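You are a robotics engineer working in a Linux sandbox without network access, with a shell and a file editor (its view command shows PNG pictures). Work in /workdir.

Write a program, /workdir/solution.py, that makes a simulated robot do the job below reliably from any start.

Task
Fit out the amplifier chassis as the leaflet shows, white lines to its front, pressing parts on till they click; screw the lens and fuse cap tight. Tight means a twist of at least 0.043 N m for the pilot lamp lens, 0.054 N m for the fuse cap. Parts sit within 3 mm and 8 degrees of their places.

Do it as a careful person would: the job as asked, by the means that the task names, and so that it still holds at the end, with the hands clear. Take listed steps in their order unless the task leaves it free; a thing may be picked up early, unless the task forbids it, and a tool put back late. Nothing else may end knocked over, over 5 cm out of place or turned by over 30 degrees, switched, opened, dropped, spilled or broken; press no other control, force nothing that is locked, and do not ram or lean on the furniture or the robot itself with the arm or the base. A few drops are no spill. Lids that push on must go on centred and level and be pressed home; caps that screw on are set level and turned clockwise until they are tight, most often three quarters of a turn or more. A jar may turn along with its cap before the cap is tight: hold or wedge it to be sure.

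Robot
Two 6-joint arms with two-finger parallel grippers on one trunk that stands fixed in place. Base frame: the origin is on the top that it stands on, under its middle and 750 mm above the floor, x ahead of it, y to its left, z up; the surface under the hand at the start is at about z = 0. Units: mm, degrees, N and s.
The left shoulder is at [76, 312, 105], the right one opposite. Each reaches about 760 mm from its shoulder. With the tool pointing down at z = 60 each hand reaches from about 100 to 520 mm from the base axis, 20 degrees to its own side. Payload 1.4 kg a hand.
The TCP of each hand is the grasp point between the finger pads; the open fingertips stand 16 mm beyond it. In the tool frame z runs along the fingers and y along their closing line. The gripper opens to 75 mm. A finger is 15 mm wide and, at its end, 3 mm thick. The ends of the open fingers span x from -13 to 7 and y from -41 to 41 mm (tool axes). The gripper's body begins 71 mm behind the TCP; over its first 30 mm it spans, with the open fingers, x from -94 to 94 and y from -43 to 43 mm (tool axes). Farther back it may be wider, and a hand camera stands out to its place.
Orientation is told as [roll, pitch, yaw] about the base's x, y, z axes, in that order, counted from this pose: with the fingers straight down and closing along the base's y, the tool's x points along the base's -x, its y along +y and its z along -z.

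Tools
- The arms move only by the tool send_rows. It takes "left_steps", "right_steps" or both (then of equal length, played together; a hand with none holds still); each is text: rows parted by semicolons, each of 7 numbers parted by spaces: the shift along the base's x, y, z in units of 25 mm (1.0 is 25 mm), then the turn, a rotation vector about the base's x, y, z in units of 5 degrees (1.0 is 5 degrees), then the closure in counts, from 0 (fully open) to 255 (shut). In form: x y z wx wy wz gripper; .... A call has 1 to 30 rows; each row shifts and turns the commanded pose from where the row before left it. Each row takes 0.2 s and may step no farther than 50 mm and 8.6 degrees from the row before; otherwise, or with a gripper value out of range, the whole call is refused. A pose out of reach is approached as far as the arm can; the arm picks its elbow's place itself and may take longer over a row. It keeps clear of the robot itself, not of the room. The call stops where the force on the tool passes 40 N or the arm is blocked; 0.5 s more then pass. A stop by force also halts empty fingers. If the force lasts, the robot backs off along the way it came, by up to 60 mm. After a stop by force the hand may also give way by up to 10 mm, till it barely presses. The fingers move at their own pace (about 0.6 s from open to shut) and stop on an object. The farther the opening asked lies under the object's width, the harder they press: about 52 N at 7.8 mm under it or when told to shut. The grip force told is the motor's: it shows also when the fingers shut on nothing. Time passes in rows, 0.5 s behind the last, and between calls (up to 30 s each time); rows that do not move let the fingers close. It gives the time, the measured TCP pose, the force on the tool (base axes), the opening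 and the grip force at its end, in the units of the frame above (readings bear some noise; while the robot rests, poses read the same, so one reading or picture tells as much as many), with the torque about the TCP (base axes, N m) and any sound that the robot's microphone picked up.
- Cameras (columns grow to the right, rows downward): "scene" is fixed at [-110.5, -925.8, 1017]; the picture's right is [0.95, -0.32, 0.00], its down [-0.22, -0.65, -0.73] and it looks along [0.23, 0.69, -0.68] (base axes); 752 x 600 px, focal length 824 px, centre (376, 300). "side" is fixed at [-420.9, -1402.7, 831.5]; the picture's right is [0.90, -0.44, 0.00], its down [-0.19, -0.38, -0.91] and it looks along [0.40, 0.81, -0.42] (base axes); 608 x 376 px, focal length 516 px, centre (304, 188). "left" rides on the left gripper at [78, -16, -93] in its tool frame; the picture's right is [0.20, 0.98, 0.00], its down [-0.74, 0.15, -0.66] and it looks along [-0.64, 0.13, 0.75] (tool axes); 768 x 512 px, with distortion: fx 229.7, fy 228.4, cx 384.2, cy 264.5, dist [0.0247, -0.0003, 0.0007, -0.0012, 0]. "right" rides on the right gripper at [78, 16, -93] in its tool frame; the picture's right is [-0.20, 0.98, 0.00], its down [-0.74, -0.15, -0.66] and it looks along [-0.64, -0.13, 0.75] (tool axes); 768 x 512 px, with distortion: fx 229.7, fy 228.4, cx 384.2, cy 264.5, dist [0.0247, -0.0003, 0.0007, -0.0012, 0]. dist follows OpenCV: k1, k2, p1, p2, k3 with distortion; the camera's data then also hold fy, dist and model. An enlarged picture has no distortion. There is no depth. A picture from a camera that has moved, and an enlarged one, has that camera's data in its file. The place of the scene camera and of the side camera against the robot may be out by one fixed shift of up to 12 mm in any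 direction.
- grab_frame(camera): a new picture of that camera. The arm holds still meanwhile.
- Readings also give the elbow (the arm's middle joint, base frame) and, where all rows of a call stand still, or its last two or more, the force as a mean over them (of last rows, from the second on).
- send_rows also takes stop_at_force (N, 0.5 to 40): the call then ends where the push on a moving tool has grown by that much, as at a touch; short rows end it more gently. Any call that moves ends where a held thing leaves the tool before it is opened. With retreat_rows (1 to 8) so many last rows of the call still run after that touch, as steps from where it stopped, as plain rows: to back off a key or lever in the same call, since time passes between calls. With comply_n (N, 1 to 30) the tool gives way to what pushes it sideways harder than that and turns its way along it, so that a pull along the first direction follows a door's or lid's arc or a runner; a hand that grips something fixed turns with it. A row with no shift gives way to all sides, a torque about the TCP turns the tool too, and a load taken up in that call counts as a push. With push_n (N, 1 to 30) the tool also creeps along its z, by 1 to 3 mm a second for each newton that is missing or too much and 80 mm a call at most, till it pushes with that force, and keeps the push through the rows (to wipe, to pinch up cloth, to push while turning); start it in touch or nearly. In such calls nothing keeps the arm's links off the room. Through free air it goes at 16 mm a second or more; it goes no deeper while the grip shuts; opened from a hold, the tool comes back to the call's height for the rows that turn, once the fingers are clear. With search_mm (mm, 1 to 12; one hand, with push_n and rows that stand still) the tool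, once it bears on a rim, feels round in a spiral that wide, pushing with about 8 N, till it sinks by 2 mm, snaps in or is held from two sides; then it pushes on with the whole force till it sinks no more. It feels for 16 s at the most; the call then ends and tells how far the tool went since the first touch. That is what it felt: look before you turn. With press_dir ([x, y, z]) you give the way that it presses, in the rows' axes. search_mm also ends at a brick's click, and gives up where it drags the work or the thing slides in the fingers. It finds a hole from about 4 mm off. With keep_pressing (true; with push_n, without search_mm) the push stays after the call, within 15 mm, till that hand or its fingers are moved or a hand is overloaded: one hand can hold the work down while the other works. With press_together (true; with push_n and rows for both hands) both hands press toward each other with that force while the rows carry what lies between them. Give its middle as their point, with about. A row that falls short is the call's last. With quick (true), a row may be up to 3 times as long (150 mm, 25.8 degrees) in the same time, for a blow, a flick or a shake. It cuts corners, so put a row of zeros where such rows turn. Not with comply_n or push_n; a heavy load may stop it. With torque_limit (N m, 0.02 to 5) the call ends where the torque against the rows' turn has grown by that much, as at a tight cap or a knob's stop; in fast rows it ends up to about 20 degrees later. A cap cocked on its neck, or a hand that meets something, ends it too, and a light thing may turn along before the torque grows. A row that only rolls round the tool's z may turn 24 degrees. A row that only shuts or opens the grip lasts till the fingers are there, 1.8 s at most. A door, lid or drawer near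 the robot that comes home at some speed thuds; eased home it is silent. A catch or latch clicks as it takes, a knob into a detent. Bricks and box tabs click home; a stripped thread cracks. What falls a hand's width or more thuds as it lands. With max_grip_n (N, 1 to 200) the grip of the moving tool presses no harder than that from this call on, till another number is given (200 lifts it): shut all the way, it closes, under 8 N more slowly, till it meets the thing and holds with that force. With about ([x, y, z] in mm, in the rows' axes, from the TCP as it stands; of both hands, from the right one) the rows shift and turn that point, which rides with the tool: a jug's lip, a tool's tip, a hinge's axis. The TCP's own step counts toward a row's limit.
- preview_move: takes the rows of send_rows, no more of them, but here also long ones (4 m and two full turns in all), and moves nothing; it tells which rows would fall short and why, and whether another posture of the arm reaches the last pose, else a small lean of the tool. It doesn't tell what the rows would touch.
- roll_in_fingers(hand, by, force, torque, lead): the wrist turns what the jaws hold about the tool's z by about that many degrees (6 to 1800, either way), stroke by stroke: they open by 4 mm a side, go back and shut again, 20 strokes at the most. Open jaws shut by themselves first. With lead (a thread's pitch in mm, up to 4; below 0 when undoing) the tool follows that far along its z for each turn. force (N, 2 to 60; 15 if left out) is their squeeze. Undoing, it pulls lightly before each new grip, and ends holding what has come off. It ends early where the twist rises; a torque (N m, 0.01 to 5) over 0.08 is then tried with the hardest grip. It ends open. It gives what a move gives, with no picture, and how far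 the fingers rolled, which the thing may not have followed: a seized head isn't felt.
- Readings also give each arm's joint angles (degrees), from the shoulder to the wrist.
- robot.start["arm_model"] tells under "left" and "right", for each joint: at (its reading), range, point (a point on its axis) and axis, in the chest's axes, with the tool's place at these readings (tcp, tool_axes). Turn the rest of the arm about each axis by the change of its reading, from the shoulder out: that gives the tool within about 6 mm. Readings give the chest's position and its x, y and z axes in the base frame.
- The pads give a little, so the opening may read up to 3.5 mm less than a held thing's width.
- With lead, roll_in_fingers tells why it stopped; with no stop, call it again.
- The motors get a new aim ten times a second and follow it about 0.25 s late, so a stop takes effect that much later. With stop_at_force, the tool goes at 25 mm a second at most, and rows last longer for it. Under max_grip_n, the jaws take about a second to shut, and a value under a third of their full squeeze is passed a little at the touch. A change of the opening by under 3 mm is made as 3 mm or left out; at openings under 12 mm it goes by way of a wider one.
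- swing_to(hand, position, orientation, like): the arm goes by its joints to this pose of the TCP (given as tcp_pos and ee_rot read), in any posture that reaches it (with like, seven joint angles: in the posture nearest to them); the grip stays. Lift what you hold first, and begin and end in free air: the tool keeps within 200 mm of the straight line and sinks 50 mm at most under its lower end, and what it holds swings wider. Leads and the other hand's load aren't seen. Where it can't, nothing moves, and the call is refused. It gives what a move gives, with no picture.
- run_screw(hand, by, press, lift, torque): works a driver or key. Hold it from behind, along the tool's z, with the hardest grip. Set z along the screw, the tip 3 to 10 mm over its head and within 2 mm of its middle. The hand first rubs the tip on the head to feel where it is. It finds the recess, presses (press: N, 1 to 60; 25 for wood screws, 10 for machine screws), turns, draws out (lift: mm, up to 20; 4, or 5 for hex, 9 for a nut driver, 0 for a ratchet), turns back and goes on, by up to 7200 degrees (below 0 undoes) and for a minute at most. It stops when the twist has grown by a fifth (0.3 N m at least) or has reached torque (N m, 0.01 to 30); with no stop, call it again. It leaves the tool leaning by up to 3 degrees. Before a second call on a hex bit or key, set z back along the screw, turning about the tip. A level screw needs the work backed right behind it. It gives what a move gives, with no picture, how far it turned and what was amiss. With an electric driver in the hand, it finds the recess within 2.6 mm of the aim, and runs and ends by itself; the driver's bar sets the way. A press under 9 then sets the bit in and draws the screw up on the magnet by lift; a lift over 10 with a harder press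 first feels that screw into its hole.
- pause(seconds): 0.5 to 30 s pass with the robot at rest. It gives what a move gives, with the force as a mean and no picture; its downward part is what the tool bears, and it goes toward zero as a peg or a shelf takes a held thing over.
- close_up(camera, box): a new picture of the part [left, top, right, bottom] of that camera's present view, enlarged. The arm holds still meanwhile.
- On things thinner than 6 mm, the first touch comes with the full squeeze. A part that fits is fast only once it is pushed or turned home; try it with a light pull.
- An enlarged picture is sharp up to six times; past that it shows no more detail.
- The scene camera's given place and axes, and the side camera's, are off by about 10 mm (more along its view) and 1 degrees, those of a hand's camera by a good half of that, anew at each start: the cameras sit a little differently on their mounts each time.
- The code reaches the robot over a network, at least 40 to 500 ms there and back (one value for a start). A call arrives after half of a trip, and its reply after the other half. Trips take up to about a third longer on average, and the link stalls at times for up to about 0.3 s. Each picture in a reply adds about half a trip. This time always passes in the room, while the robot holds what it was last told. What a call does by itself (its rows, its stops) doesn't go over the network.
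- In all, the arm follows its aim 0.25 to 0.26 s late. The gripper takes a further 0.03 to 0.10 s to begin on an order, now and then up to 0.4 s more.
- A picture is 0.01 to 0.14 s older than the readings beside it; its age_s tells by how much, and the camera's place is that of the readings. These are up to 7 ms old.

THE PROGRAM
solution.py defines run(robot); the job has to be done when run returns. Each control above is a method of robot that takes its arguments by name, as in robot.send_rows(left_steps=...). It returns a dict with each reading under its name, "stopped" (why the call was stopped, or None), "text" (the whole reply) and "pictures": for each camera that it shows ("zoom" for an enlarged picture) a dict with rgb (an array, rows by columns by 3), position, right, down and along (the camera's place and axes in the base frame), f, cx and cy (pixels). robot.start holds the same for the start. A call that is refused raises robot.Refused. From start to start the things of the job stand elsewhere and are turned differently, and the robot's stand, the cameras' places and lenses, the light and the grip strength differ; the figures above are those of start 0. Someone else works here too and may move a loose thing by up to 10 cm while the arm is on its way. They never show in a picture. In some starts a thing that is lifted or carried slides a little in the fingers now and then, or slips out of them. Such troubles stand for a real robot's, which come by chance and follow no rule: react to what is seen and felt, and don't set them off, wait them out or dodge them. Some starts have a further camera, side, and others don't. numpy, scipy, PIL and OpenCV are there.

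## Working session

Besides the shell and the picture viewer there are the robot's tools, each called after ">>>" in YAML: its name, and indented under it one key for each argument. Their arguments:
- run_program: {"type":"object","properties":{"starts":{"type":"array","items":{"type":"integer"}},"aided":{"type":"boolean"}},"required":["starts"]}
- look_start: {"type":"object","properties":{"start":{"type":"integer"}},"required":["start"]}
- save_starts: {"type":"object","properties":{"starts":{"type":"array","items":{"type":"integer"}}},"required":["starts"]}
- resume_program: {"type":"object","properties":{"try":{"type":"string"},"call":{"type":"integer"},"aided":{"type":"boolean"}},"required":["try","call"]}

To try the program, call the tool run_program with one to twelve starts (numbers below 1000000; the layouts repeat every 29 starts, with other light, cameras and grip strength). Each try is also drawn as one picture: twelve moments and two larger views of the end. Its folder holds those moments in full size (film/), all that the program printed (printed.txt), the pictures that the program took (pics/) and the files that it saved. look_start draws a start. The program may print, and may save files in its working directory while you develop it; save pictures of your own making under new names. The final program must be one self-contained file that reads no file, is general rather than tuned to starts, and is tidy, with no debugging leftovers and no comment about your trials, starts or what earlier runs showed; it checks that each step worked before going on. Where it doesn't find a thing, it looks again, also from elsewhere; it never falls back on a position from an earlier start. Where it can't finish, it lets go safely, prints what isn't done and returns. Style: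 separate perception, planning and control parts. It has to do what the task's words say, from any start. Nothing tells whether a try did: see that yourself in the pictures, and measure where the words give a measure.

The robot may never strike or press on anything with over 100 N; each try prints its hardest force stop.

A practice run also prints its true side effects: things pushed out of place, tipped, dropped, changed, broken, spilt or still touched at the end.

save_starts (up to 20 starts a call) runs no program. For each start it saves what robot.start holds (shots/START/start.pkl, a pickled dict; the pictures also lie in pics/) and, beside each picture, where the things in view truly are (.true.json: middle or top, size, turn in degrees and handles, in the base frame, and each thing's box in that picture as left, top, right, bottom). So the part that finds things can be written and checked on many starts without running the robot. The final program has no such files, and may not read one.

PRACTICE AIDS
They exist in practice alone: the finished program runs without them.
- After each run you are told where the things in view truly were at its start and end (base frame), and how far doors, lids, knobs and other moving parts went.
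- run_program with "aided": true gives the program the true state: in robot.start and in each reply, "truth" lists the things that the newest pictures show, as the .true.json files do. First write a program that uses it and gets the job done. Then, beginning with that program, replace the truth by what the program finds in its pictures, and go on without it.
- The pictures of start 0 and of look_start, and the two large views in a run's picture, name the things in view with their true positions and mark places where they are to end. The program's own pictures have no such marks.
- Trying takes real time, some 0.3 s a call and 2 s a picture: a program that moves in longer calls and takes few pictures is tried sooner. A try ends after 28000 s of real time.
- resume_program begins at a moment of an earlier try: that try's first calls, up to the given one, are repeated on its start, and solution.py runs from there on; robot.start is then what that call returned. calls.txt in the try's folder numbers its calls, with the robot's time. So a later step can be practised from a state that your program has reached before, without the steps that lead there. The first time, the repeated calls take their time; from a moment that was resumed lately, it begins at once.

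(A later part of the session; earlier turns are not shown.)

```bash
cd /workdir && cat src/i_cell.py && cat src/a3_parts.py
```

```text
# ======================================================================================
# Control: both arms on the bench. Moves them clear of everything and looks for the parts.
# ======================================================================================

TIP_WINDOW = (256, 165, 512, 336)

# For each arm: where it looks to learn its errors (target, lean of the view, heading of the hand),
# where it then looks for parts, the area that this covers and the parts that are laid out there.
SIGHTS = {"left": [((0, 120, 59), (0, 0), None), ((-20, 280, 20), (0, 0), 70), ((0, 60, 59), (0, 0.3), -100),
                   ((-30, 180, 59), (0.2, 0), -80)],
          "right": [((-20, -170, 59), (0, 0), None), ((-30, -150, 59), (0, -0.2), 130), ((-30, -190, 40), (0, 0), -20)]}
UNDER_TRAY = ((160, 435), (-1.3, -0.25))
LOOKS = {"left": [((-40, 290), (0, 0)), ((-40, 410), (0, 0)), ((0, 510), (0, -0.2)), ((60, 430), (0, 0)),
                  ((130, 460), (-0.2, -0.1)), ((130, 300), (-0.2, 0)), ((50, 290), (0, 0)), ((0, 360), (-0.5, 0)), UNDER_TRAY],
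         "right": [((-105, -130), (-0.15, 0)), ((-80, -220), (0, 0)), ((-60, -310), (0, 0)), ((-60, -430), (0, 0)),
                   ((50, -450), (0, 0)), ((50, -370), (0, 0)), ((50, -270), (0, 0))]}
AREAS = {"left": [(-125, 190, 205, 550)], "right": [(-135, 125, -520, -205), (-135, -90, -205, -60)]}
LAID_OUT = {"left": [POWER, RECTIFIER, CAPACITOR, PREAMP], "right": [SHIELD, LENS, CAP, BLACK_KNOB, RED_KNOB]}
LEANS = ((0, 0), (-0.6, 0), (0, 0.5), (0, -0.5))
LOW_LEANS = (UNDER_TRAY[1], (-1.8, -0.3))
SEARCH_SPOTS = list(itertools.product((-280, -170, -60, 40, 140), range(-550, 661, 110)))


class Cell:
    """The two arms with what is known of the bench."""

    def __init__(self, robot):
        self.arms = [Arm(robot, "left"), Arm(robot, "right")]
        self.edges, self.ground = bench_edges(), Ground()
        self.parts, self.mirages, self.leaflet, self.searches = [], [], None, 0
        self.unseen = {"left": [block(AREAS["left"][0], 88.0)], "right": [block(AREAS["right"][0], 65.0)]}
        self.last_seen = {kind: vec(*np.reshape(AREAS[side][0], (2, 2)).mean(1), 0) for side in AREAS for kind in LAID_OUT[side]}
        self.last_seen[FUSE], self.fuse = FUSE_STAND, Part(FUSE, pose(p=FUSE_STAND * (1, 1, 0) + MAT_TOP * EZ))

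    def other(self, arm):
        return self.arms[1 - self.arms.index(arm)]

    def things(self, arm, without=None):
        """What stands on the bench round an arm."""
        solids = floors() + fixtures() + furniture() + [leaflet_solid(self.leaflet)] + arm.stand_solids()
        return solids + [solid for part in self.parts if part is not without for solid in part.solids()]

    def clearance(self, arm, gap=0.0):
        room = Room(self.things(arm, arm.part) + self.unseen[arm.name] + self.other(arm).solids())
        return Clearance(arm.model, room, max(gap, arm.gap), arm.load)

    def get_clear(self, arm):
        """Draws the hand straight away from whatever is close to it."""
        arm.aim = arm.read
        arm.glide(way_clear(self.clearance(arm), arm.q), stride=6.0)

    def travel(self, arm, goal, gap=None):
        """Takes an arm to a posture by a clear path, with its fingers going to a gap on the way."""
        clearance = self.clearance(arm, gap or 0.0)
        for margin in (16.0, 10.0, 6.0):
            if clearance.of_arm(arm.q) < 2 or margin < 16:
                self.get_clear(arm)
            path = plan_path(clearance, arm.q, goal, margin)
            if path:
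                arm.closure = arm.closure if gap is None else closure_for(gap)
                return arm.follow(path)
        raise Setback(f"the {arm.name} arm finds no clear path")

    def rest(self, arm):
        if np.abs(arm.q - arm.rest_posture).max() > 6:
            self.travel(arm, arm.rest_posture)

    def aim(self, arm, target, distance, lean=(0, 0), heading_wanted=None):
        """Brings the camera over a target, leaning toward the arm's foot as far as it has to; False if it cannot."""
        clearance, blocked = self.clearance(arm, OPEN), 0
        home = unit((arm.foot - target) * (1, 1, 0))
        for farther in (1.0, 1.12, 1.3):
            for inward in (0.0, 0.15, 0.3, -0.15, 0.5, 0.75, -0.3, 1.0, 1.4):
                eye = target + farther * distance * unit(vec(*lean, 1) + inward * home)
                posture = viewpoint(clearance, arm.q, eye, target, heading_wanted=heading_wanted)
                if posture is not None and blocked < 2:
                    try:
                        self.travel(arm, posture, OPEN)
                        return True
                    except Setback:
                        blocked += 1
        return False

    def overview(self, arm):
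        """A whole picture, placed by the bench's edges where it shows enough of them."""
        view = arm.picture()
        view.placed = locate_camera(arm.model, view.shot, view, self.edges, Room(self.things(arm)))
        return view

    def enlarged(self, arm, whole, target, zoom):
        half = vec(whole.width, whole.height) / (2 * zoom)
        middle = np.clip(whole.project(target), half, (whole.width, whole.height) - half)
        return arm.picture([*(middle - half), *(middle + half)])

    def scan_of(self, arm, whole, view, target, without=None):
        """Makes an enlarged picture ready, placed like the whole one that was taken with it."""
        view.T = whole.T @ inv(whole.shot.lens) @ view.shot.lens
        view.tool = view.T @ inv(arm.model.lens(view.shot))
        balls = hand_balls(round(view.gap), arm.kinematics.sign_of_side)
        view.hand = np.column_stack([apply(view.tool, balls[:, :3]), balls[:, 3]])
        return Scan(view, Room(self.things(arm, without)), norm(view.eye - target))

    def look_at(self, arm, part):
        """A close picture of a part from where the arm is."""
        whole = self.overview(arm)
        if part is arm.part:
            part.T = arm.tool @ arm.held
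        return self.scan_of(arm, whole, self.enlarged(arm, whole, part.middle, 2.5), part.middle, part)

    def look_again(self, arm, part):
        """Brings a resting part's pose up to date from where the arm is; False if it is not there."""
        return find_again(part, self.look_at(arm, part), self.ground, [other for other in self.parts if other is not part])

    def get_sight_of(self, arm, part):
        """If other things hide a part from the camera, takes that to where more of it shows; gives whether it has."""
        room, moved = Room(self.things(arm, part)), False
        points = part.at(np.linspace(0.05, 0.95, 10)[:, None] * part.kind.length)
        hidden = {lean: room.hides(part.middle + 215 * unit(vec(*lean, 1)), points).mean() for lean in LEANS + LOW_LEANS}
        for lean in sorted(hidden, key=hidden.get):
            if room.hides(apply(arm.tool, arm.lens[:3, 3]), points).mean() > max(0.55, hidden[lean]):
                moved |= self.aim(arm, part.middle, 215, lean)
        return moved

    def come_before(self, arm, part, tool, gap):
        """Brings the hand to a pose before a resting part, and the part's pose up to date; False if it is not there."""
        self.travel(arm, arm.posture(tool), gap)
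        there = self.look_again(arm, part)
        if not there and self.get_sight_of(arm, part):
            there = self.look_again(arm, part)
            self.travel(arm, arm.posture(tool), gap)
            self.overview(arm)
        return there

    def look_in_hand(self, arm):
        """Brings the held part's pose up to date; gives whether it has slid."""
        scan = self.look_at(arm, arm.part)
        arm.part.T = scan.view.tool @ arm.held
        slid = find_in_hand(arm.part, scan.view.tool, scan)
        arm.held = inv(scan.view.tool) @ arm.part.T
        return slid

    def look_for_line(self, arm, part):
        """Looks at a standing part from one side after another till its white line shows; gives whether it has."""
        for turn in (0, 90, 180, 270, 45, 135, 225, 315):
            side = level(heading(part.T[:3, 0]) + turn)
            if not part.line_seen and self.aim(arm, part.middle, 190, 0.7 * side[:2]):
                self.look_again(arm, part)
        return part.line_seen

    def unfold(self):
        """Draws both hands in and up from where they start, before anything is known of the bench."""
        for arm in self.arms:
            arm.follow([arm.q, vec(arm.q[0], *arm.rest_posture[1:5], arm.q[5])])

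    def find_bench(self, arm):
        side = arm.kinematics.sign_of_side
        for swing, shoulder, roll in ((-8, -20, 0), (-28, -15, -25), (-50, -3, -50), (10, -18, 10), (-35, -12, 20), (-58, 3, -30)):
            if side > 0 or swing < -40:
                arm.follow([arm.q, vec(side * swing, shoulder, 82 - shoulder, 83, 0, side * roll)])
                if self.overview(arm).placed:
                    return
        raise Setback("the chassis was not found")

    def survey(self, arm):
        """Lets an arm learn its errors, and finds the parts at its end of the bench."""
        self.find_bench(arm)
        tips, wholes, pictures, calibrated = [], [], [], False
        sights = [(vec(*target), 215, lean, facing) for target, lean, facing in SIGHTS[arm.name]]
        looks = [(vec(*target, 15), 238, lean, None) for target, lean in LOOKS[arm.name]]
        for number, (target, *how) in enumerate(sights + looks):
            if not self.aim(arm, target, *how):
                continue
            whole = self.overview(arm)
            wholes += [whole] * whole.placed
            if self.leaflet is None and len(wholes) >= 3:
                self.leaflet = locate_leaflet(wholes)
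            if number >= len(sights):
                pictures.append((whole, self.enlarged(arm, whole, target, 2.0), target))
            if not calibrated:
                tips = tips[-5:] + [arm.picture(TIP_WINDOW)]
                calibrated = len(tips) == 6 and locate_fingertips(arm.model, tips, arm.gap)
        if not calibrated:
            raise Setback(f"the {arm.name} camera does not show its fingertips")
        for whole, _, _ in pictures:
            place_again(arm.model, whole, self.edges, Room(self.things(arm)))
        scans = [self.scan_of(arm, *picture) for picture in pictures]
        self.parts += find_parts({kind: kind.count for kind in LAID_OUT[arm.name]}, AREAS[arm.name], scans, self.ground)
        self.notice_fuse(scans)
        self.unseen[arm.name] = []
        self.rest(arm)

    def notice_fuse(self, scans):
        """The fuse is too thin to be told at once from other things, but its stand is where it is to be expected."""
        if self.missing()[FUSE] and is_in_stand(self.fuse) and find_in_place(self.fuse, scans):
            self.parts.append(self.fuse)

    def complete_survey(self, arm):
        """Looks from other sides for the parts that are still missing at an arm's end of the bench."""
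        for kind in LAID_OUT[arm.name]:
            while self.missing()[kind] and self.search(kind, self.last_seen[kind], 190, LEANS[1:2]):
                pass
        if self.missing()[FUSE] and arm.name == "left":
            self.search(FUSE, FUSE_STAND, 0, LEANS[1:])

    def missing(self):
        return {kind: kind.count - sum(part.kind is kind for part in self.parts) for kind in KINDS}

    def search(self, kind, near, within=np.inf, leans=((0, 0),)):
        """Looks for a missing part in ever wider circles round a place; gives whether it was found."""
        missing = self.missing()[kind]
        for usual in leans:
            looks = [(spot, usual) for spot in [near[:2], *SEARCH_SPOTS]] + [UNDER_TRAY]
            for spot, lean in sorted(looks, key=lambda look: norm(near[:2] - look[0])):
                if norm(near[:2] - spot) <= within:
                    self.scour(vec(*spot, 0), lean)
                if self.missing()[kind] < missing:
                    return True
        return False

    def find_missing(self, kind):
        """Searches the whole bench for a part, each time from another side. Mirages get a new chance only if it is nowhere else."""
        for _ in range(len(LEANS) + 1):
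            lean, self.searches = LEANS[self.searches % len(LEANS)], self.searches + 1
            if self.search(kind, self.last_seen[kind], leans=[lean]):
                return True
            self.mirages = []
        return False

    def forget_mirages(self):
        """Sets aside what has more than once not been there; the sooner if it has never shown clearly."""
        for part in [part for part in self.parts if part.doubts >= (3 if part.likeness < CERTAIN else 4)]:
            self.parts.remove(part)
            self.mirages.append(part)

    def scour(self, spot, lean):
        """Looks round a spot for all the parts that are missing."""
        arm = min(self.arms, key=lambda arm: norm(arm.foot - spot))
        target = spot + (self.ground.under(spot) + 10) * EZ
        self.rest(self.other(arm))
        if not self.aim(arm, target, 235, lean):
            return
        whole = self.overview(arm)
        scan = self.scan_of(arm, whole, self.enlarged(arm, whole, target, 2.0), target)
        for balls in [part.balls() for part in self.parts + self.mirages] + [fixture_balls()]:
            scan.cover(balls)
        self.notice_fuse([scan])
        area = np.clip(square(spot, 100), np.repeat(DESK[::2], 2), (205, 205, DESK[3], DESK[3]))
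        found = find_parts(self.missing(), [area], [scan], self.ground, self.parts)
        self.parts += found
        for part in found:
            if part.likeness < CERTAIN and not self.confirms(arm, part):
                self.parts.remove(part)

    def confirms(self, arm, part):
        """Whether a part that has been seen from where the camera is shows at the same place from another side too."""
        seen_from, looks = unit(apply(arm.tool, CAMERA_AT) - part.middle), 0
        for lean in LEANS + LOW_LEANS:
            if looks < 2 and angle_between(vec(*lean, 1), seen_from) > 14 and self.aim(arm, part.middle, 185, lean):
                before = part.middle
                if self.look_again(arm, part) and (norm(part.middle - before) < 3.5 or part.likeness > CERTAIN):
                    return True
                looks += 1
        return looks == 0

    def look_round_for(self, part):
        """Forgets a part that is not where it was thought to be, and looks for it near there."""
        self.parts.remove(part)
        self.last_seen[part.kind], known = part.middle, list(self.parts)
        self.search(part.kind, part.middle, 170)
        for found in [other for other in self.parts if other.kind is part.kind and other not in known][:1]:
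            found.history, found.failures, found.nudges = part.history, part.failures, part.nudges
            found.vouched = norm(found.middle - part.middle) < 4
            found.doubts = part.doubts + (not found.vouched)


# ======================================================================================
# The parts. Each is round about its own z, which starts at its foot; its x points to its
# white line, if it has one.
# ======================================================================================


class Kind:
    """outline: (height, radius, material) corners from the middle of the foot round to the middle of the top.

    glass: the clear bulb's ends and radius.
    line: the white line's two ends as (height, radius), how far from its middle it is white and where
    it no longer is, and its contrast.
    bar: the stretch of that line on the top: its height, the radius of its middle, and half the length and
    width within which its edges are sought.
    droop: the slope of its axis as it lies."""

    def __init__(self, name, count, outline, glass=None, line=None, droop=0.0, bar=None):
        self.name, self.count, self.outline, self.glass = name, count, outline, glass
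        self.line, self.bar, self.droop = line, bar, droop
        self.length = outline[-1][0]
        self.radius = max([r for _, r, _ in outline] + [glass[2] if glass else 0.0])
        self.pins = max([(0.0, 0.0)] + [(h, r) for h, r, material in outline if material == "pins"])

    def girth(self, heights):
        """The radius that fingers would meet at these heights."""
        steps = [h + 1e-3 * i for i, (h, _, _) in enumerate(self.outline)]
        radii = np.interp(heights, steps, [r for _, r, _ in self.outline], 0, 0)
        if self.glass:
            radii = np.where((heights > self.glass[0]) & (heights < self.glass[1]), self.glass[2], radii)
        return radii


def octal_tube(name, count, base, top):
    outline = [(0, 9.5, "pins"), (12, 9.5, "pins"), (12, 16, base), (32.5, 16, base), (32.5, 8.5, base),
               (36, 8.5, "anode"), (36, 13.1, "mica"), (37, 13.1, "mica"), (37, 8.5, "mica"), (top - 13.4, 8.5, "anode"),
               (top - 8, 8.5, "glass"), (top - 8, 14.2, "mirror"), (top - 4, 12, "mirror"), (top, 0, "mirror")]
    return Kind(name, count, outline, (32.5, top - 8, 14.2), ((15, 16.2), (28, 16.2), 0.85, 3.0, 1.0), 1.8 / (top - 40.5))


def knob(name, count, colour):
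    outline = [(0, 3.3, "hole"), (0, 11.35, colour), (2.5, 11.35, colour), (2.5, 9.25, colour), (16.5, 9.25, colour),
               (18.1, 8.25, colour), (18.1, 0, colour)]
    return Kind(name, count, outline, line=((18.5, 1), (18.5, 7.6), 0.6, 1.56, 0.7), droop=0.15, bar=(18.5, 4.3, 3.0, 1.8))


POWER = octal_tube("power tube", 2, "black", 76.7)
RECTIFIER = octal_tube("rectifier", 1, "red", 86.2)
CAPACITOR = Kind("capacitor", 1, [(0, 9.5, "pins"), (12, 9.5, "pins"), (12, 16, "black"), (65.4, 16, "blue"),
                                  (65.4, 14.4, "blue"), (67.4, 14.4, "metal"), (67.4, 0, "metal")],
                 line=((18, 16.1), (60.5, 16.1), 0.85, 3.0, 1.3), bar=(67.6, 7.8, 4.0, 3.2))
PREAMP = Kind("preamp tube", 3, [(0, 6, "pins"), (7.5, 6, "pins"), (11.3, 6.2, "glass"), (11.3, 9.1, "mica"), (12.3, 9.1, "mica"),
                                 (12.3, 6.2, "mica"), (42.7, 6.2, "anode"), (48.2, 6.2, "glass"), (48.2, 10.1, "mirror"),
                                 (52.1, 8.7, "mirror"), (54.1, 3, "mirror"), (56.6, 0, "mirror")], (7.5, 48.2, 10.1))
SHIELD = Kind("shield", 3, [(0, 13.1, "black"), (61.5, 13.1, "steel"), (63, 12.9, "metal"),
                            (63, 4.5, "metal"), (63, 0, "hole")])
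FUSE = Kind("fuse", 1, [(0, 3.1, "mirror"), (7, 3.1, "mirror"), (25, 3, "cream"), (32, 3.1, "mirror"), (32, 0, "mirror")])
LENS = Kind("pilot lamp lens", 1, [(0, 9.6, "mirror"), (8, 9.6, "mirror"), (8, 7.6, "metal"), (12.2, 6.4, "amber"),
                                   (15, 4, "amber"), (15, 0, "amber")])
CAP = Kind("fuse cap", 1, [(0, 7, "hole"), (0, 10.3, "black"), (23, 10.3, "black"), (25, 9.3, "black"), (25, 0, "black")])
BLACK_KNOB = knob("black knob", 3, "black")
RED_KNOB = knob("red knob", 2, "red")
KINDS = [POWER, RECTIFIER, CAPACITOR, PREAMP, SHIELD, FUSE, LENS, CAP, BLACK_KNOB, RED_KNOB]


class Part:
    """A part at a pose. line_seen: its x truly points to its white line, rather than to where that is likely."""

    def __init__(self, kind, T, score=0.0):
        self.kind, self.T, self.score = kind, T, score
        self.line_seen, self.line_hidden, self.fitted = False, False, False
        self.history = []  # the poses that it has been taken from
        self.failures = []  # each arm's name and pose that have failed to get it
        self.nudges = []  # from where and which way it has been nudged
        self.likeness, self.doubts = 1.0, 0  # how well it has shown at best, and how often it has not been there
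        self.vouched = False  # it has just been found in the same place from two sides

    @property
    def axis(self):
        return self.T[:3, 2]

    @property
    def tilt(self):
        return angle_between(self.axis, EZ)

    @property
    def lies_low(self):
        """Whether it lies so flat that the fingertips have to go down to the floor for it."""
        return self.kind is FUSE and self.tilt > 60

    def at(self, height):
        return self.T[:3, 3] + height * self.axis

    @property
    def middle(self):
        return self.at(self.kind.length / 2)

    @property
    def blocked_ways(self):
        return [way for start, way in self.nudges if norm(start - self.middle) < 4]

    def bands(self):
        pins, radius = self.kind.pins
        return [(0.0, pins, radius)] * (pins > 0) + [(pins, self.kind.length, self.kind.radius)]

    def solids(self):
        return [rod(self.at(low), self.at(high), radius) for low, high, radius in self.bands()]

    def balls(self):
        """Balls (x, y, z, radius) that roughly fill the part."""
        balls = []
        for low, high, radius in self.bands():
            r = min(radius, (high - low) / 2)
            rim = [(radius - r) * self.T[:3, :3] @ level(a) for a in range(0, 360, 60 if r < radius else 360)]
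            for z in np.linspace(low + 0.7 * r, high - 0.7 * r, math.ceil((high - low) / (1.2 * r))):
                balls += [(*(self.at(z) + out), r) for out in rim]
        return np.array(balls)


def placed(kind, middle, axis, front=EX, score=0.0):
    return Part(kind, pose(frame_on_axis(axis, front), middle - unit(axis) * kind.length / 2), score)


# ======================================================================================
# The job, in the leaflet's order
# ======================================================================================


class Seat:
    """Where a part goes. The heights are those of the part's foot: clear of everything, on each rim
    that it has to slip past, and home. It is then pressed, screwed (by this lead a turn) or just left."""

    def __init__(self, name, kind, place, clear, rims, home, pressed=False, lead=0.0):
        self.name, self.kind, self.place = name, kind, place * (1, 1, 0)
        self.clear, self.rims, self.home, self.pressed, self.lead = clear, rims, home, pressed, lead

    def pose(self, height):
        """The part's pose at a height, with its white line to the front."""
        return pose(rot(180 * EZ), self.place + height * EZ)


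def seats_in_order():
    octal = zip(("first power socket", "second power socket", "rectifier socket", "capacitor socket"),
                (POWER, POWER, RECTIFIER, CAPACITOR), OCTAL_SOCKETS)
    knobs = (RED_KNOB, BLACK_KNOB, BLACK_KNOB, BLACK_KNOB, RED_KNOB)
    return ([Seat(name, kind, place, 73, [73], 61, pressed=True) for name, kind, place in octal]
            + [Seat(f"preamp socket {i + 1}", PREAMP, p, 67.2, [67.2], 60, pressed=True) for i, p in enumerate(NOVAL_SOCKETS)]
            + [Seat(f"preamp tube {i + 1}", SHIELD, p, 116, [112, 67.2], 59.5, pressed=True) for i, p in enumerate(NOVAL_SOCKETS)]
            + [Seat("fuse holder", FUSE, FUSE_HOLDER, 79, [79], 59),
               Seat("pilot lamp", LENS, PILOT_STUD, 68, [68], 59.5, lead=1.0),
               Seat("fuse holder", CAP, FUSE_HOLDER, 91, [79], 70.5, lead=1.5)]
            + [Seat(f"shaft {i + 1}", kind, p, 72, [72], 61, pressed=True) for i, (kind, p) in enumerate(zip(knobs, SHAFTS))])
```

```bash
cd /workdir && cat src/g_moves.py
```

```text
# ======================================================================================
# Planning: the next move for a part. It goes to its seat if one hold suits both ends. Else it
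# is stood upright where a hand can take it from above, or first laid down where that can be done.
# All costs are in the same units, of which one more move costs MOVE.
# ======================================================================================

MOVE = 12.0
GRAZE = 2.0  # by how much the fingertips may aim into the floor beside a thin part
SLIDE = 7.0  # how far a part that has been pinched off a floor is left to slide home by itself
TIP = 22.0  # by how much a stubby part may still be tipped when it is let go
ROLL = 9.0  # how far a part may roll when it is laid down
PROMISING = 10.0  # the cost up to which a nudge is better than a cramped grip
SPINS = np.arange(0, 360, 15)
TURNS = np.array([pose(rot(EZ * angle)) for angle in SPINS])
SUMS = (np.arange(len(SPINS))[:, None] + np.arange(len(SPINS))) % len(SPINS)


def grips_at(spin, lean, height, deep, aside):
    """Poses of the tool in a part's frame: it leans from the part's axis, and the axis at this
    height passes so deep beyond the TCP and so far aside from it."""
    grips = np.tile(np.eye(4), (len(spin), 1, 1))
    grips[:, :3, :3] = Rotation.from_euler("ZY", np.column_stack([spin, lean]), degrees=True).as_matrix() @ TOOL_DOWN
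    grips[:, :3, 3] = np.outer(height, EZ) + np.einsum("nij,nj->ni", grips[:, :3, :3], np.column_stack([1 + 0 * deep, aside, -deep]))
    return grips


def end_grips_at(spin, lean, height, deep, aside):
    """Like grips_at, but the fingers close along the axis, one way round or the other by the sign of lean."""
    grips = np.tile(np.eye(4), (len(spin), 1, 1))
    grips[:, :3, :3] = Rotation.from_euler("ZX", np.column_stack([spin, np.where(lean > 0, 90, -90)]), degrees=True).as_matrix()
    grips[:, :3, 3] = np.outer(height, EZ) + np.einsum("nij,nj->ni", grips[:, :3, :3], np.column_stack([1 + aside, 0 * deep, -deep]))
    return grips


def on_fingertips(lean, facing, place):
    """Poses of the tool, leaning about x and y and facing round z, with the lowest point of its closed fingertips at a place."""
    tools = np.tile(np.eye(4), (len(place), 1, 1))
    turns = Rotation.from_rotvec(lean @ [EX, EY], degrees=True) * Rotation.from_rotvec(np.outer(facing, EZ), degrees=True)
    tools[:, :3, :3] = turns.as_matrix() @ TOOL_DOWN
    tips = np.array([(x, y, 16.0) for x in (-8, 7) for y in (-3, 3)]) @ tools[:, :3, :3].transpose(0, 2, 1)
    low = np.exp(-2 * (tips[..., 2:] - tips[..., 2:].min(1, keepdims=True)))
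    tools[:, :3, 3] = place - (tips * low).sum(1) / low.sum(1)
    return tools


class Holds:
    """Ways to hold a kind of part, short of a turn round its axis.

    For each: the tool's pose in the part's frame, how far it leans from the axis, the gap, the width
    that the fingers have to pass, and a cost, which is infinite if the pads would not bear."""

    def __init__(self, kind, grips):
        heights = np.arange(0.25, kind.length, 0.5)
        x, _, z = np.einsum("nji,nhj->inh", grips[:, :3, :3], np.outer(heights, EZ) - grips[:, None, :3, 3])
        radii, nearby = (kind.girth(heights) * ((z < 16 + spare) & (x < 7 + spare) & (x > finger_edge(z) - spare)) for spare in (0, 4.0))
        touched = (radii > radii.max(1, keepdims=True) - 0.5) & (radii > 0)
        count = np.maximum(touched.sum(1), 1)
        deep = np.where(touched, z, 16).min(1)
        endwise = np.abs(grips[:, 2, 1]) > 0.7
        self.grips, self.gaps = grips, np.where(endwise, kind.length, 2 * radii.max(1))
        self.widths = np.where(endwise, kind.length, 2 * kind.radius)
        self.leans = np.round(np.degrees(np.arccos(np.clip(-grips[:, 2, 2], -1, 1))))
        self.costs = 60 / np.minimum(count, 50) + 5 * (self.gaps < 1.4 * kind.radius) + 4 * (2 * nearby.max(1) > self.gaps + 1)
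        self.costs += (self.leans > 30) * (np.abs(touched @ heights / count - kind.length / 2) / 25 + 0.15 * np.maximum(deep - 6, 0))
        self.costs[(count < np.where(self.leans > 125, 5, 8)) | (z.min(1) < -48) | (deep > 13.2) | (np.where(touched, z, -99).max(1) < 4)] = np.inf
        self.costs[endwise] = 20 / np.maximum(np.min([7 - x, x - finger_edge(z), 16 - z], 0)[endwise, 0], 0.1)


@functools.lru_cache(maxsize=None)
def usual_grips(kind):
    rows = []
    for lean in [0] + [sign * lean for lean in (12, 25, 40, 50, 57, 66, 78, 90, 105, 120, 135) for sign in (1, -1)]:
        step = 7.0 if kind.length > 35 else 3.0 if abs(lean) > 30 else 1.5
        rows += [(0, lean, height, deep, 0) for height in np.arange(kind.length - 2, 2, -step) for deep in (11, 6.5)[:1 + (abs(lean) > 30)]]
    grips = grips_at(*np.array(rows).T)
    return grips[np.isfinite(Holds(kind, grips).costs)]


@functools.lru_cache(maxsize=None)
def pinches(kind):
    """Grips for a thin part that lies on a floor: the fingertips' lower corner reaches just as far as its underside."""
    rows = []
    for lean in (sign * lean for lean in (45, 50, 57, 66, 78, 90, 105, 120) for sign in (1, -1)):
        cos, sin = math.cos(math.radians(lean)), math.sin(math.radians(lean))
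        deep = 16 + (max(6 * cos * np.sign(sin), -9 * cos * np.sign(sin)) - kind.radius + 0.2) / abs(sin)
        rows += [(0, lean, height, deep, 0) for height in np.arange(0, kind.length, 1.5)]
    grips = grips_at(*np.array(rows).T)
    return grips[np.isfinite(Holds(kind, grips).costs)]


def way_back(kind, grip):
    """How far the tool has to draw back from a grip for its fingertips to be well off the part."""
    if angle_between(grip[:3, 2], -EZ) > 30:
        return 38.0
    return kind.length - grip[2, 3] + 16 + 8


class Move:
    """An arm takes a part with the tool at grip, in the part's frame, and brings it to the pose place.

    With a stroke, the closed fingertips only nudge the part, by going through these shifts."""

    def __init__(self, cost, arm=None, part=None, grip=None, gap=0.0, opening=0.0, place=None, stroke=None):
        self.cost, self.arm, self.part, self.grip, self.stroke = cost, arm, part, grip, stroke
        self.gap, self.opening, self.place, self.seated = gap, opening, place, False

    def tool_at_end(self, held):
        """The tool's pose that brings the part to its place, if the part has the pose held in the tool frame."""
        R = self.place[:3, :3]
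        if not (self.seated and self.part.kind.line):
            comes = (self.place @ self.grip @ held)[:3, :3]
            R = align(comes[:, 2], R[:, 2]) @ comes
        return pose(R, self.place[:3, 3]) @ inv(held)


def cheapest(moves):
    return min(moves, key=lambda move: move.cost, default=Move(np.inf))


class Planner:
    """Plans for one part and its seat. rooms holds what each arm has to keep clear of.

    whim spreads the costs at random, so that a move that has failed need not be chosen again."""

    def __init__(self, rooms, ground, part, seat, whim, spare=12.0):
        self.rooms, self.ground, self.part, self.seat, self.kind = rooms, ground, part, seat, part.kind
        self.spare, self.whim = spare, whim
        self.holds, self.takes = Holds(part.kind, (pinches if part.lies_low else usual_grips)(part.kind)), {}
        self.graze, self.end = pose(p=GRAZE * part.lies_low * EZ), seat.home + SLIDE * part.lies_low
        self.tip = TIP * (part.tilt > 60 and part.kind.length < 3 * part.kind.radius)
        straight = np.flatnonzero(self.holds.leans <= (0 if seat.lead else 12 if seat.pressed else 25 if part.tilt < 30 else 66))
        self.fits = {arm: self._fits(arm, straight) for arm in rooms}
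        self.least_fit = min(fit.min(initial=3 * MOVE) for _, fit in self.fits.values())

    def room_for_hand(self, arm, tools, width):
        """For poses of the open hand: how far the joints keep from their limits, and the hand from the room."""
        joints, room, tools = arm.model.rough_joints(tools), self.rooms[arm], self.graze @ tools
        margin = arm.kinematics.margin(joints)
        groups = hand_groups(round(width + self.spare * (width > 0)), round(width - 1), arm.kinematics.sign_of_side)
        clear = np.full(margin.shape, -99.0)
        clear[margin > 0] = room.least_distance(tools[margin > 0], groups, 6.0)
        T, points = tools[clear > -3], arm.kinematics.wrist_points(joints[clear > -3])
        wrist = room.distances((points @ T[:, :3, :3].transpose(0, 2, 1) + T[:, None, :3, 3]).reshape(-1, 3)).min(1).reshape(-1, 4)
        clear[clear > -3] = np.minimum(clear[clear > -3], wrist.min(1) - LINK_RADIUS - 6)
        return margin, clear

    @staticmethod
    def _strain_of(arm, tools, margin, clear):
        stretch = np.maximum(np.linalg.norm(tools[:, :2, 3] - arm.foot[:2], axis=1) - 380, 0)
        ease = 0.25 * np.maximum(13 - margin, 0) + (stretch / 60) ** 2 + np.maximum(stretch - 160, 0) / 5
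        return 3 / (np.abs(clear) + 0.7) - 0.45 + ease + np.arccos(np.clip(-tools[:, 2, 2], -1, 1))

    def _strain(self, arm, tools, width, among):
        """The cost of having the open hand at each of these poses; infinite where it cannot be."""
        tools, strain = tools[among], np.full(among.shape, np.inf)
        margin, clear = self.room_for_hand(arm, tools, width)
        strain[among] = np.where((margin > 5) & (clear > 0.7), self._strain_of(arm, tools, margin, clear), np.inf)
        return strain

    def _eased(self, T, tools):
        """For poses of the tool as it puts the part down at T: how to tip both, so that the hand has to lean less."""
        fingers, middle = tools[..., :3, 2].reshape(-1, 3), apply(T, self.kind.length / 2 * EZ)
        angles = np.clip(np.degrees(np.arccos(np.clip(-fingers[:, 2:], -1, 1))) - 28, 0, self.tip)
        tips = np.tile(np.eye(4), (len(fingers), 1, 1))
        tips[:, :3, :3] = Rotation.from_rotvec(angles * unit(np.cross(EZ, fingers) + 1e-6 * EX), degrees=True).as_matrix()
        tips[:, :3, 3] = middle - tips[:, :3, :3] @ middle + 0.17 * angles * EZ
        return tips.reshape(tools.shape)

    def _table(self, arm, T, chosen, rise=25.0, putting=False):
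        """The costs of the chosen holds (rows) at each turn (columns) on the part at a pose.

        The hand also has to rise from there and to draw back along its fingers."""
        tools, width = T @ TURNS @ self.holds.grips[chosen, None], self.holds.widths[chosen].max(initial=0)
        if putting and self.tip:
            tools = self._eased(T, tools) @ tools
        back, raised = tools.copy(), tools.copy()
        back[..., 3] -= tools[..., 2] * np.array([way_back(self.kind, grip) for grip in self.holds.grips[chosen]])[:, None, None]
        raised[..., 2, 3] += rise
        margin = np.minimum(*[arm.kinematics.margin(arm.model.rough_joints(poses)) for poses in (back, raised)])
        table = self._strain(arm, tools, width, margin > 4) + 0.2 * np.maximum(9 - margin, 0)
        return table + 0.3 * self._strain(arm, back, width, np.isfinite(table)) + self.whim * RANDOM.random(table.shape)

    def _fits(self, arm, chosen):
        """The holds with which an arm can seat the part, and their costs."""
        seat = self.seat
        table = self._table(arm, seat.pose(self.end), chosen, seat.clear + 7 - self.end)
        table += (self.holds.costs + self.holds.leans / 8)[chosen, None]
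        if seat.lead:
            beside = [[np.roll(np.isfinite(table), way * step, 1) for step in range(1, 17)] for way in (1, -1)]
            sweep = 15 * np.cumprod(beside, 1).sum((0, 1))
            table += np.where(sweep < 60, np.inf, 1200 / np.maximum(sweep, 1) - 5)
        elif self.kind.pins[0] and self.kind.line:
            table += 1.5 * (np.abs(wrap(SPINS - 180)) > 50)
        best = np.argsort(table.min(1))[:10]
        best = best[np.isfinite(table[best].min(1))]
        return chosen[best], table[best]

    def _misgivings(self, arm, tools):
        """The cost of poses that are like those in which an arm has failed to get the part."""
        costs = np.zeros(tools.shape[:-2])
        for T in [T for name, T in self.part.failures if name == arm.name]:
            apart = np.linalg.norm(tools[..., :3, 3] - T[:3, 3], axis=-1) / 30
            turned_away = np.linalg.norm(tools[..., :3, :3] - T[:3, :3], axis=(-2, -1))
            costs += 5 * np.exp(-apart ** 2 - turned_away ** 2)
        return costs

    def _takes(self, arm):
        """The costs of all holds on the part where it is."""
        if arm not in self.takes:
            table = self._table(arm, self.part.T, np.arange(len(self.holds.costs))) + self.holds.costs[:, None]
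            self.takes[arm] = table + self._misgivings(arm, self.part.T @ TURNS @ self.holds.grips[:, None])
        return self.takes[arm]

    def take_only_by(self, offers):
        """Lets the part be taken by these (arm, grip, cost) alone."""
        first = len(self.holds.grips)
        self.holds = Holds(self.kind, np.array([*self.holds.grips] + [grip for _, grip, _ in offers]))
        self.takes = {arm: np.full((len(self.holds.grips), len(SPINS)), np.inf) for arm in self.rooms}
        for row, (arm, _, cost) in enumerate(offers, first):
            self.takes[arm][row, 0] = cost
        return self

    def reach_in(self, endwise):
        """For a part that none of the usual holds can get at: seeks the clearest grips between and beside them,
        or those from end to end."""
        length = self.kind.length
        grips_for, width, heights = (end_grips_at, length, [length / 2] * 2) if endwise else (grips_at, 2 * self.kind.radius, (2, length - 2))
        low, high = vec(-180, -135, heights[0], 8, -4), vec(180, 135, heights[1], 13, 4)
        offers = []
        for arm in self.rooms if width + self.spare <= OPEN else ():
            guesses = RANDOM.uniform(low, high, (1500 if endwise else 12000, 5))
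            for step in range(7):
                grips = grips_for(*guesses.T)
                tools = self.part.T @ grips
                margin, clear = self.room_for_hand(arm, tools, width)
                back = np.minimum(*self.room_for_hand(arm, tools @ pose(p=-30 * EZ), width)) if step else margin
                costs = -3 * np.minimum(np.minimum(clear, margin - 6), back - 3) + self._misgivings(arm, tools)
                costs += Holds(self.kind, grips).costs if step else 0
                best = np.argsort(costs)[:40 if step else 150]
                found = [(arm, grips[i], costs[i] + 18) for i in best[:6] if clear[i] > -0.5 and min(margin[i], back[i]) > 0]
                spread = RANDOM.normal(size=(500, 5)) * (8, 8, 4, 1.5, 1.5) * 0.7 ** step
                guesses = np.concatenate([guesses[best], np.clip(guesses[RANDOM.choice(best, 500)] + spread, low, high)])
            offers += found
        return self.take_only_by(offers)

    def _move(self, arm, chosen, table, T, future):
        """The best move to the pose T, or to a turn of it, with the future costs of each turn."""
        if not len(chosen):
            return Move(np.inf)
        total = self._takes(arm)[chosen, :, None] + table[:, SUMS] + future
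        row, spin, turn = np.unravel_index(total.argmin(), total.shape)
        hold = chosen[row]
        grip, place = TURNS[spin] @ self.holds.grips[hold], T @ TURNS[turn]
        return Move(total.min(), arm, self.part, grip, self.holds.gaps[hold], self.holds.widths[hold] + self.spare,
                    self._eased(place, place @ grip) @ place)

    def _best_takes(self, arm, count):
        """The cheapest holds on the part where it is, of as many different leans as may be."""
        costs, leans = self._takes(arm).min(1), self.holds.leans
        rank = costs + 0.5 * np.sum((leans == leans[:, None]) & (costs < costs[:, None]), 1)
        best = np.argsort(rank)[:count]
        return best[np.isfinite(costs[best])]

    def to_seat(self):
        if self.part.line_hidden:
            return Move(np.inf)
        turns = np.where(SPINS == 0, 0.0, np.inf if self.kind.line else 0.0)
        move = cheapest(self._move(arm, *self.fits[arm], self.seat.pose(self.end), turns) for arm in self.rooms)
        move.seated = True
        return move

    def _onward(self, spot):
        """For the part upright at a spot, at each turn: the cost of getting it to its seat from there."""
        costs = np.full(len(SPINS), self.least_fit + 2 * MOVE + norm(spot - self.seat.place) / 25)
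        for arm, (chosen, fit) in self.fits.items():
            if len(chosen):
                table = self._table(arm, pose(p=spot), chosen)
                costs = np.minimum(costs, (fit[:, :, None] + table[:, SUMS]).min((0, 1)))
        if not self.kind.line:
            return np.full(len(SPINS), MOVE + costs.min())
        return MOVE + ndimage.gaussian_filter1d(costs, 1 if self.part.line_seen else 2.5, mode="wrap")

    def _spots(self, arm, size, count, along=0 * EX):
        """Free, flat places of this radius in an arm's reach, drawn out both ways along a vector.

        The best come first, each with a cost."""
        spots = np.stack(np.meshgrid(np.arange(-170, 131, 15.0), np.arange(-500, 521, 15.0), [0.0]), -1).reshape(-1, 3)
        spots[:, 2] = self.ground.under(spots)
        ends = [0 * along, along, -along] if along.any() else [along]
        around = self.ground.under(spots[:, None] + np.array([end + (size + 4) * level(a) for end in ends for a in range(0, 360, 30)]))
        spots = spots[np.all(around == spots[:, 2:], 1) & np.isin(spots[:, 2], (0, MAT_TOP, CHASSIS_TOP))]
        out = np.linalg.norm(spots - arm.foot, axis=1)
        spots = spots[(out > 150) & (out < 480)]
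        room = self.rooms[arm]
        beside = np.array([s.T[2, 3] + s.half[2] for s in room.solids]) > spots[:, 2:] + 1
        free = np.min([np.where(beside, room.distances(spots + end + 12 * EZ), np.inf).min(1) for end in ends], 0) - size
        costs = 0.05 * np.maximum(35 - free, 0) + 1.2 * (spots[:, 2] == 0) + 4 * (spots[:, 2] == CHASSIS_TOP)
        costs += np.linalg.norm(spots - self.part.middle, axis=1) / 250 + np.linalg.norm(spots - self.seat.place, axis=1) / 400
        picked = []
        for i in np.argsort(costs)[free[np.argsort(costs)] > 9]:
            if len(picked) < count and all(norm(spots[i] - spot) > 40 for spot, _ in picked):
                picked.append((spots[i], costs[i]))
        return picked

    def upright(self):
        best = Move(np.inf)
        for arm in self.rooms:
            chosen = self._best_takes(arm, 28)
            least = self._takes(arm).min() + MOVE + self.least_fit
            for spot, cost in self._spots(arm, self.kind.radius, 50) if len(chosen) else []:
                if np.isfinite(best.cost) and cost + least > best.cost - 0.8:
                    break
                table = self._table(arm, pose(p=spot), chosen, putting=True)
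                if np.isfinite(table).any():
                    best = cheapest([best, self._move(arm, chosen, table, pose(p=spot), self._onward(spot) + cost)])
        return best

    def _raisings(self, arm):
        """The holds with which an arm can best stand the part up, a fuse at once in its seat, and the costs of that."""
        if self.part.lies_low:
            return self.fits[arm][0], self.fits[arm][1].min(1)
        holds = self.holds
        leaning = np.flatnonzero((holds.leans >= 50) & (holds.leans <= 57))
        leaning = leaning[np.argsort(holds.costs[leaning])][:24]
        spots = self._spots(arm, self.kind.radius, 20)
        costs = [self._table(arm, pose(p=spot), leaning, putting=True).min(1) + cost for spot, cost in spots]
        costs = np.min(costs, 0, initial=2 * MOVE) + holds.costs[leaning]
        best = np.argsort(costs)[:8]
        return leaning[best], costs[best]

    def laid_down(self):
        """The best move that leaves the part lying in a new way, so that an arm can stand it up even if it rolls."""
        kind, best = self.kind, Move(np.inf)
        raisings = {arm: self._raisings(arm) for arm in self.rooms}
        for arm, angle in itertools.product(self.rooms, range(0, 360, 30)):
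            chosen, along = self._best_takes(arm, 12), level(angle) * (kind.length - kind.radius) / 2
            for spot, cost in self._spots(arm, kind.radius + ROLL / 2, 12, along) if len(chosen) else []:
                axis = unit(level(angle) - kind.droop * EZ)
                T = placed(kind, spot - self.ground.gap(kind, spot[None], axis[None])[0] * EZ, axis, EZ).T
                if any(pose_gap(T, was)[0] < 30 and angle_between(along, was[:3, 2]) < 25 for was in self.part.history + [self.part.T]):
                    continue
                move = self._move(arm, chosen, self._table(arm, T, chosen, putting=True), T, 2.5 * MOVE + cost)
                if move.cost < best.cost - 2:
                    rolled = [shifted(T, aside * level(angle + 90)) for aside in (-ROLL, ROLL)]
                    move.cost += min([2 * MOVE] + [max((self._table(raiser, at, holds).min(1) + costs).min() for at in rolled)
                                                   for raiser, (holds, costs) in raisings.items() if len(holds)])
                    best = cheapest([best, move])
        return best

    def _room_to_grip(self, T):
        """How well the open hand keeps clear in the clearest few of the usual holds on the part at a pose."""
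        tools = T @ TURNS @ self.holds.grips[:, None]
        found = [self.room_for_hand(arm, tools, 2 * self.kind.radius) for arm in self.rooms]
        return np.sort([np.minimum(margin - 8, clear) for margin, clear in found], None)[-12:].mean()

    def _way_to_room(self, way):
        """How far the lying part had best go along a way, and a cost, which is under zero if a hand can get at it there."""
        part, room = self.part, next(iter(self.rooms.values()))
        beside = np.array([s.T[2, 3] + s.half[2] for s in room.solids]) > part.middle[2] - self.kind.radius / 2
        balls, shifts, options = part.balls(), (0, 5, 10, 17, 25, 35, 46), [(np.inf, 0)]
        gaps = [(room.distances(balls[:, :3] + far * way)[:, beside] - balls[:, 3:]).min(0) for far in shifts]
        for far, gap in zip(shifts[1:], gaps[1:]):
            if np.any(gap < np.minimum(gaps[0], 0) - 1.5) or options[-1][0] < -9:
                break
            fall = max(self.ground.gap(self.kind, part.middle[None] + far * way, part.axis[None])[0], 0)
            again = any(norm(part.middle + far * way - start) < 6 for start, _ in part.nudges)
            options.append((far / 8 + 15 * again - 5 * min(self._room_to_grip(shifted(part.T, far * way - fall * EZ)), 3.5), far))
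        return min(options)

    def _strokes(self, way, far):
        """Strokes along a way, over the lying part or from behind it.

        For each: where it starts, how far it bears down, how far it is to go in touch with the part,
        how much of that the part follows, and a cost."""
        part, length = self.part, self.kind.length
        lengthwise, low = abs(way @ part.axis) > 0.7, -0.4 * self.kind.radius * EZ
        if lengthwise:
            yield part.middle - (length / 2 + 10) * way + low, 0.0, far + 2, 1.0, 2.0
        for share in (0.08, 0.3, 0.55, 0.8, 0.9):
            at, radius, aside = part.at(share * length), float(self.kind.girth(share * length)), abs(share - 0.55)
            if radius > 0.7 * self.kind.radius and lengthwise:
                yield at + radius * EZ, 4.5, far + 8, 0.75, 5 + 12 * aside
            elif radius > 0.7 * self.kind.radius:
                yield at + radius * EZ, 4.5, min(2 * far, 1.2 * radius + 4) + 8, 0.4, 12 * aside
            if not lengthwise:
                yield at - (radius + 10) * way + low, 0.0, far + 2, 1 - aside, 3 + 12 * aside

    def _try_strokes(self, arm, tools, reaches, way, bear):
        """For strokes from these poses: their strain, by how much they lack room, and how far they go in touch."""
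        def ahead(far):
            poses = tools.copy()
            poses[:, :3, 3] += np.outer(far, way)
            return poses

        body, fingers = Room(self.part.solids()), hand_groups(0, 0, arm.kinematics.sign_of_side)
        stations = (tools @ pose(p=-38 * EZ), tools, ahead(reaches / 2), ahead(reaches))
        margin, clear = np.min([self.room_for_hand(arm, poses, 0) for poses in stations], 0)
        apart = body.least_distance(tools, fingers, 25.0)
        strain, spare = self._strain_of(arm, tools, margin, np.maximum(clear, 1.5)), np.minimum(margin - 5, clear + 0.5)
        if bear:
            return strain, np.maximum(-np.minimum(spare, apart + 5), 0), reaches
        sunk = -body.least_distance(ahead(apart + 5), fingers, 25.0)
        lack = np.maximum(-np.min([spare, apart - 1.5, sunk - 3.3], 0), 0)
        return strain + 0.1 * np.maximum(7 - apart, 0), lack, reaches - apart - 5 + sunk

    def _nudge(self, arm, way, start, bear, wanted, follows):
        """The best way for an arm to make a stroke, or as much of it as there is room for.

        A guess holds the tool's lean and heading, where the stroke starts and how far along the way it ends."""
        scatter = vec(12, 12, 20, *[4 * (bear == 0)] * 3, wanted / 2)
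        guesses = RANDOM.uniform(vec(-50, -50, -180, *start, 0), vec(50, 50, 180, *start, 12), (1000, 7))
        for step in range(25):
            tools, offsets = on_fingertips(guesses[:, :2], guesses[:, 2], guesses[:, 3:6]), guesses[:, 3:6] - start
            reaches = guesses[:, 6] - offsets @ way
            strain, lack, touch = self._try_strokes(arm, tools, reaches, way, bear)
            costs = 1.5 * strain + 20 * np.abs(1 - touch / wanted) + 0.02 * np.sum(np.cross(offsets, way) ** 2, 1)
            costs += self._misgivings(arm, tools) + self.whim * RANDOM.random(len(tools))
            best = np.argsort(costs + (3 + 4 * lack) * lack + 2 * np.clip(8 - touch, 0, None))[:30]
            found = [i for i in best if lack[i] < 0.3 and follows * touch[i] > 4]
            if lack.min() > max(8 - step, 1) or found and costs[found[0]] < 3 + step / 2:
                break
            jolts = RANDOM.normal(size=(400, 7)) * scatter * RANDOM.uniform(0.05, 1, (400, 1)) * (RANDOM.random((400, 7)) < 0.6)
            guesses = np.concatenate([guesses[best], guesses[RANDOM.choice(best, 400)] + jolts])
        if not found:
            return Move(np.inf)
        i, down, end = found[0], -bear * EZ, (reaches[found[0]] + 3) * way
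        stroke = [3 * EZ, down, down, down, end + down, end + down, end + 10 * EZ] if bear else [0 * EZ, end, end, end, 0 * EZ]
        return Move(costs[i], arm, self.part, inv(self.part.T) @ tools[i], place=shifted(self.part.T, follows * touch[i] * way), stroke=stroke)

    def _frees(self, move):
        """Whether a hand can at least just get at the part where a move leaves it."""
        planner = Planner(self.rooms, self.ground, Part(self.kind, move.place), self.seat, 0.0).reach_in(False)
        return any(np.isfinite(table).any() for table in planner.takes.values())

    def _nudges(self, limit):
        """For each way that a lying part may go, the best stroke of the closed fingertips, if it costs less than a limit."""
        part = self.part
        for angle in (90, -90, 0, 180) if 70 < part.tilt < 130 and len(part.nudges) < 10 else ():
            way, best = level(heading(part.axis) + angle), Move(limit)
            future, far = self._way_to_room(way)
            future += sum(6 + 8 * (way @ blocked > 0.8) for blocked in part.blocked_ways)
            for (*stroke, cost), arm in itertools.product(sorted(self._strokes(way, far), key=lambda s: s[-1]), self.rooms):
                if future + cost + 3 < best.cost:
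                    move = self._nudge(arm, way, *stroke)
                    move.cost += future + cost
                    best = cheapest([best, move])
            if best.arm:
                yield best

    def nudged_free(self):
        """The best nudge toward where a hand can well get at the part."""
        return cheapest(self._nudges(PROMISING))

    def nudged_anyhow(self):
        """The best nudge that is left: if may be to where a hand can just get at the part, else one that does no harm.

        A cramped stroke is easily overlooked, so it is sought more than once."""
        room, moves, harmless = self._room_to_grip(self.part.T), [], []
        for _ in range(4):
            found = list(self._nudges(np.inf))
            freeing = [move for move in found if self._frees(move)]
            if freeing or not found:
                return cheapest(freeing or harmless or moves)
            moves += found
            harmless += [move for move in found if self._room_to_grip(move.place) > room - 0.1]
        return cheapest(harmless or moves)


def next_move(planners, steps=(Planner.to_seat, Planner.upright, Planner.laid_down)):
    """The best move of the first sort that any of these planners finds."""
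    for step in steps:
        move = cheapest(step(planner) for planner in planners)
        if np.isfinite(move.cost):
            return move
    return None
```

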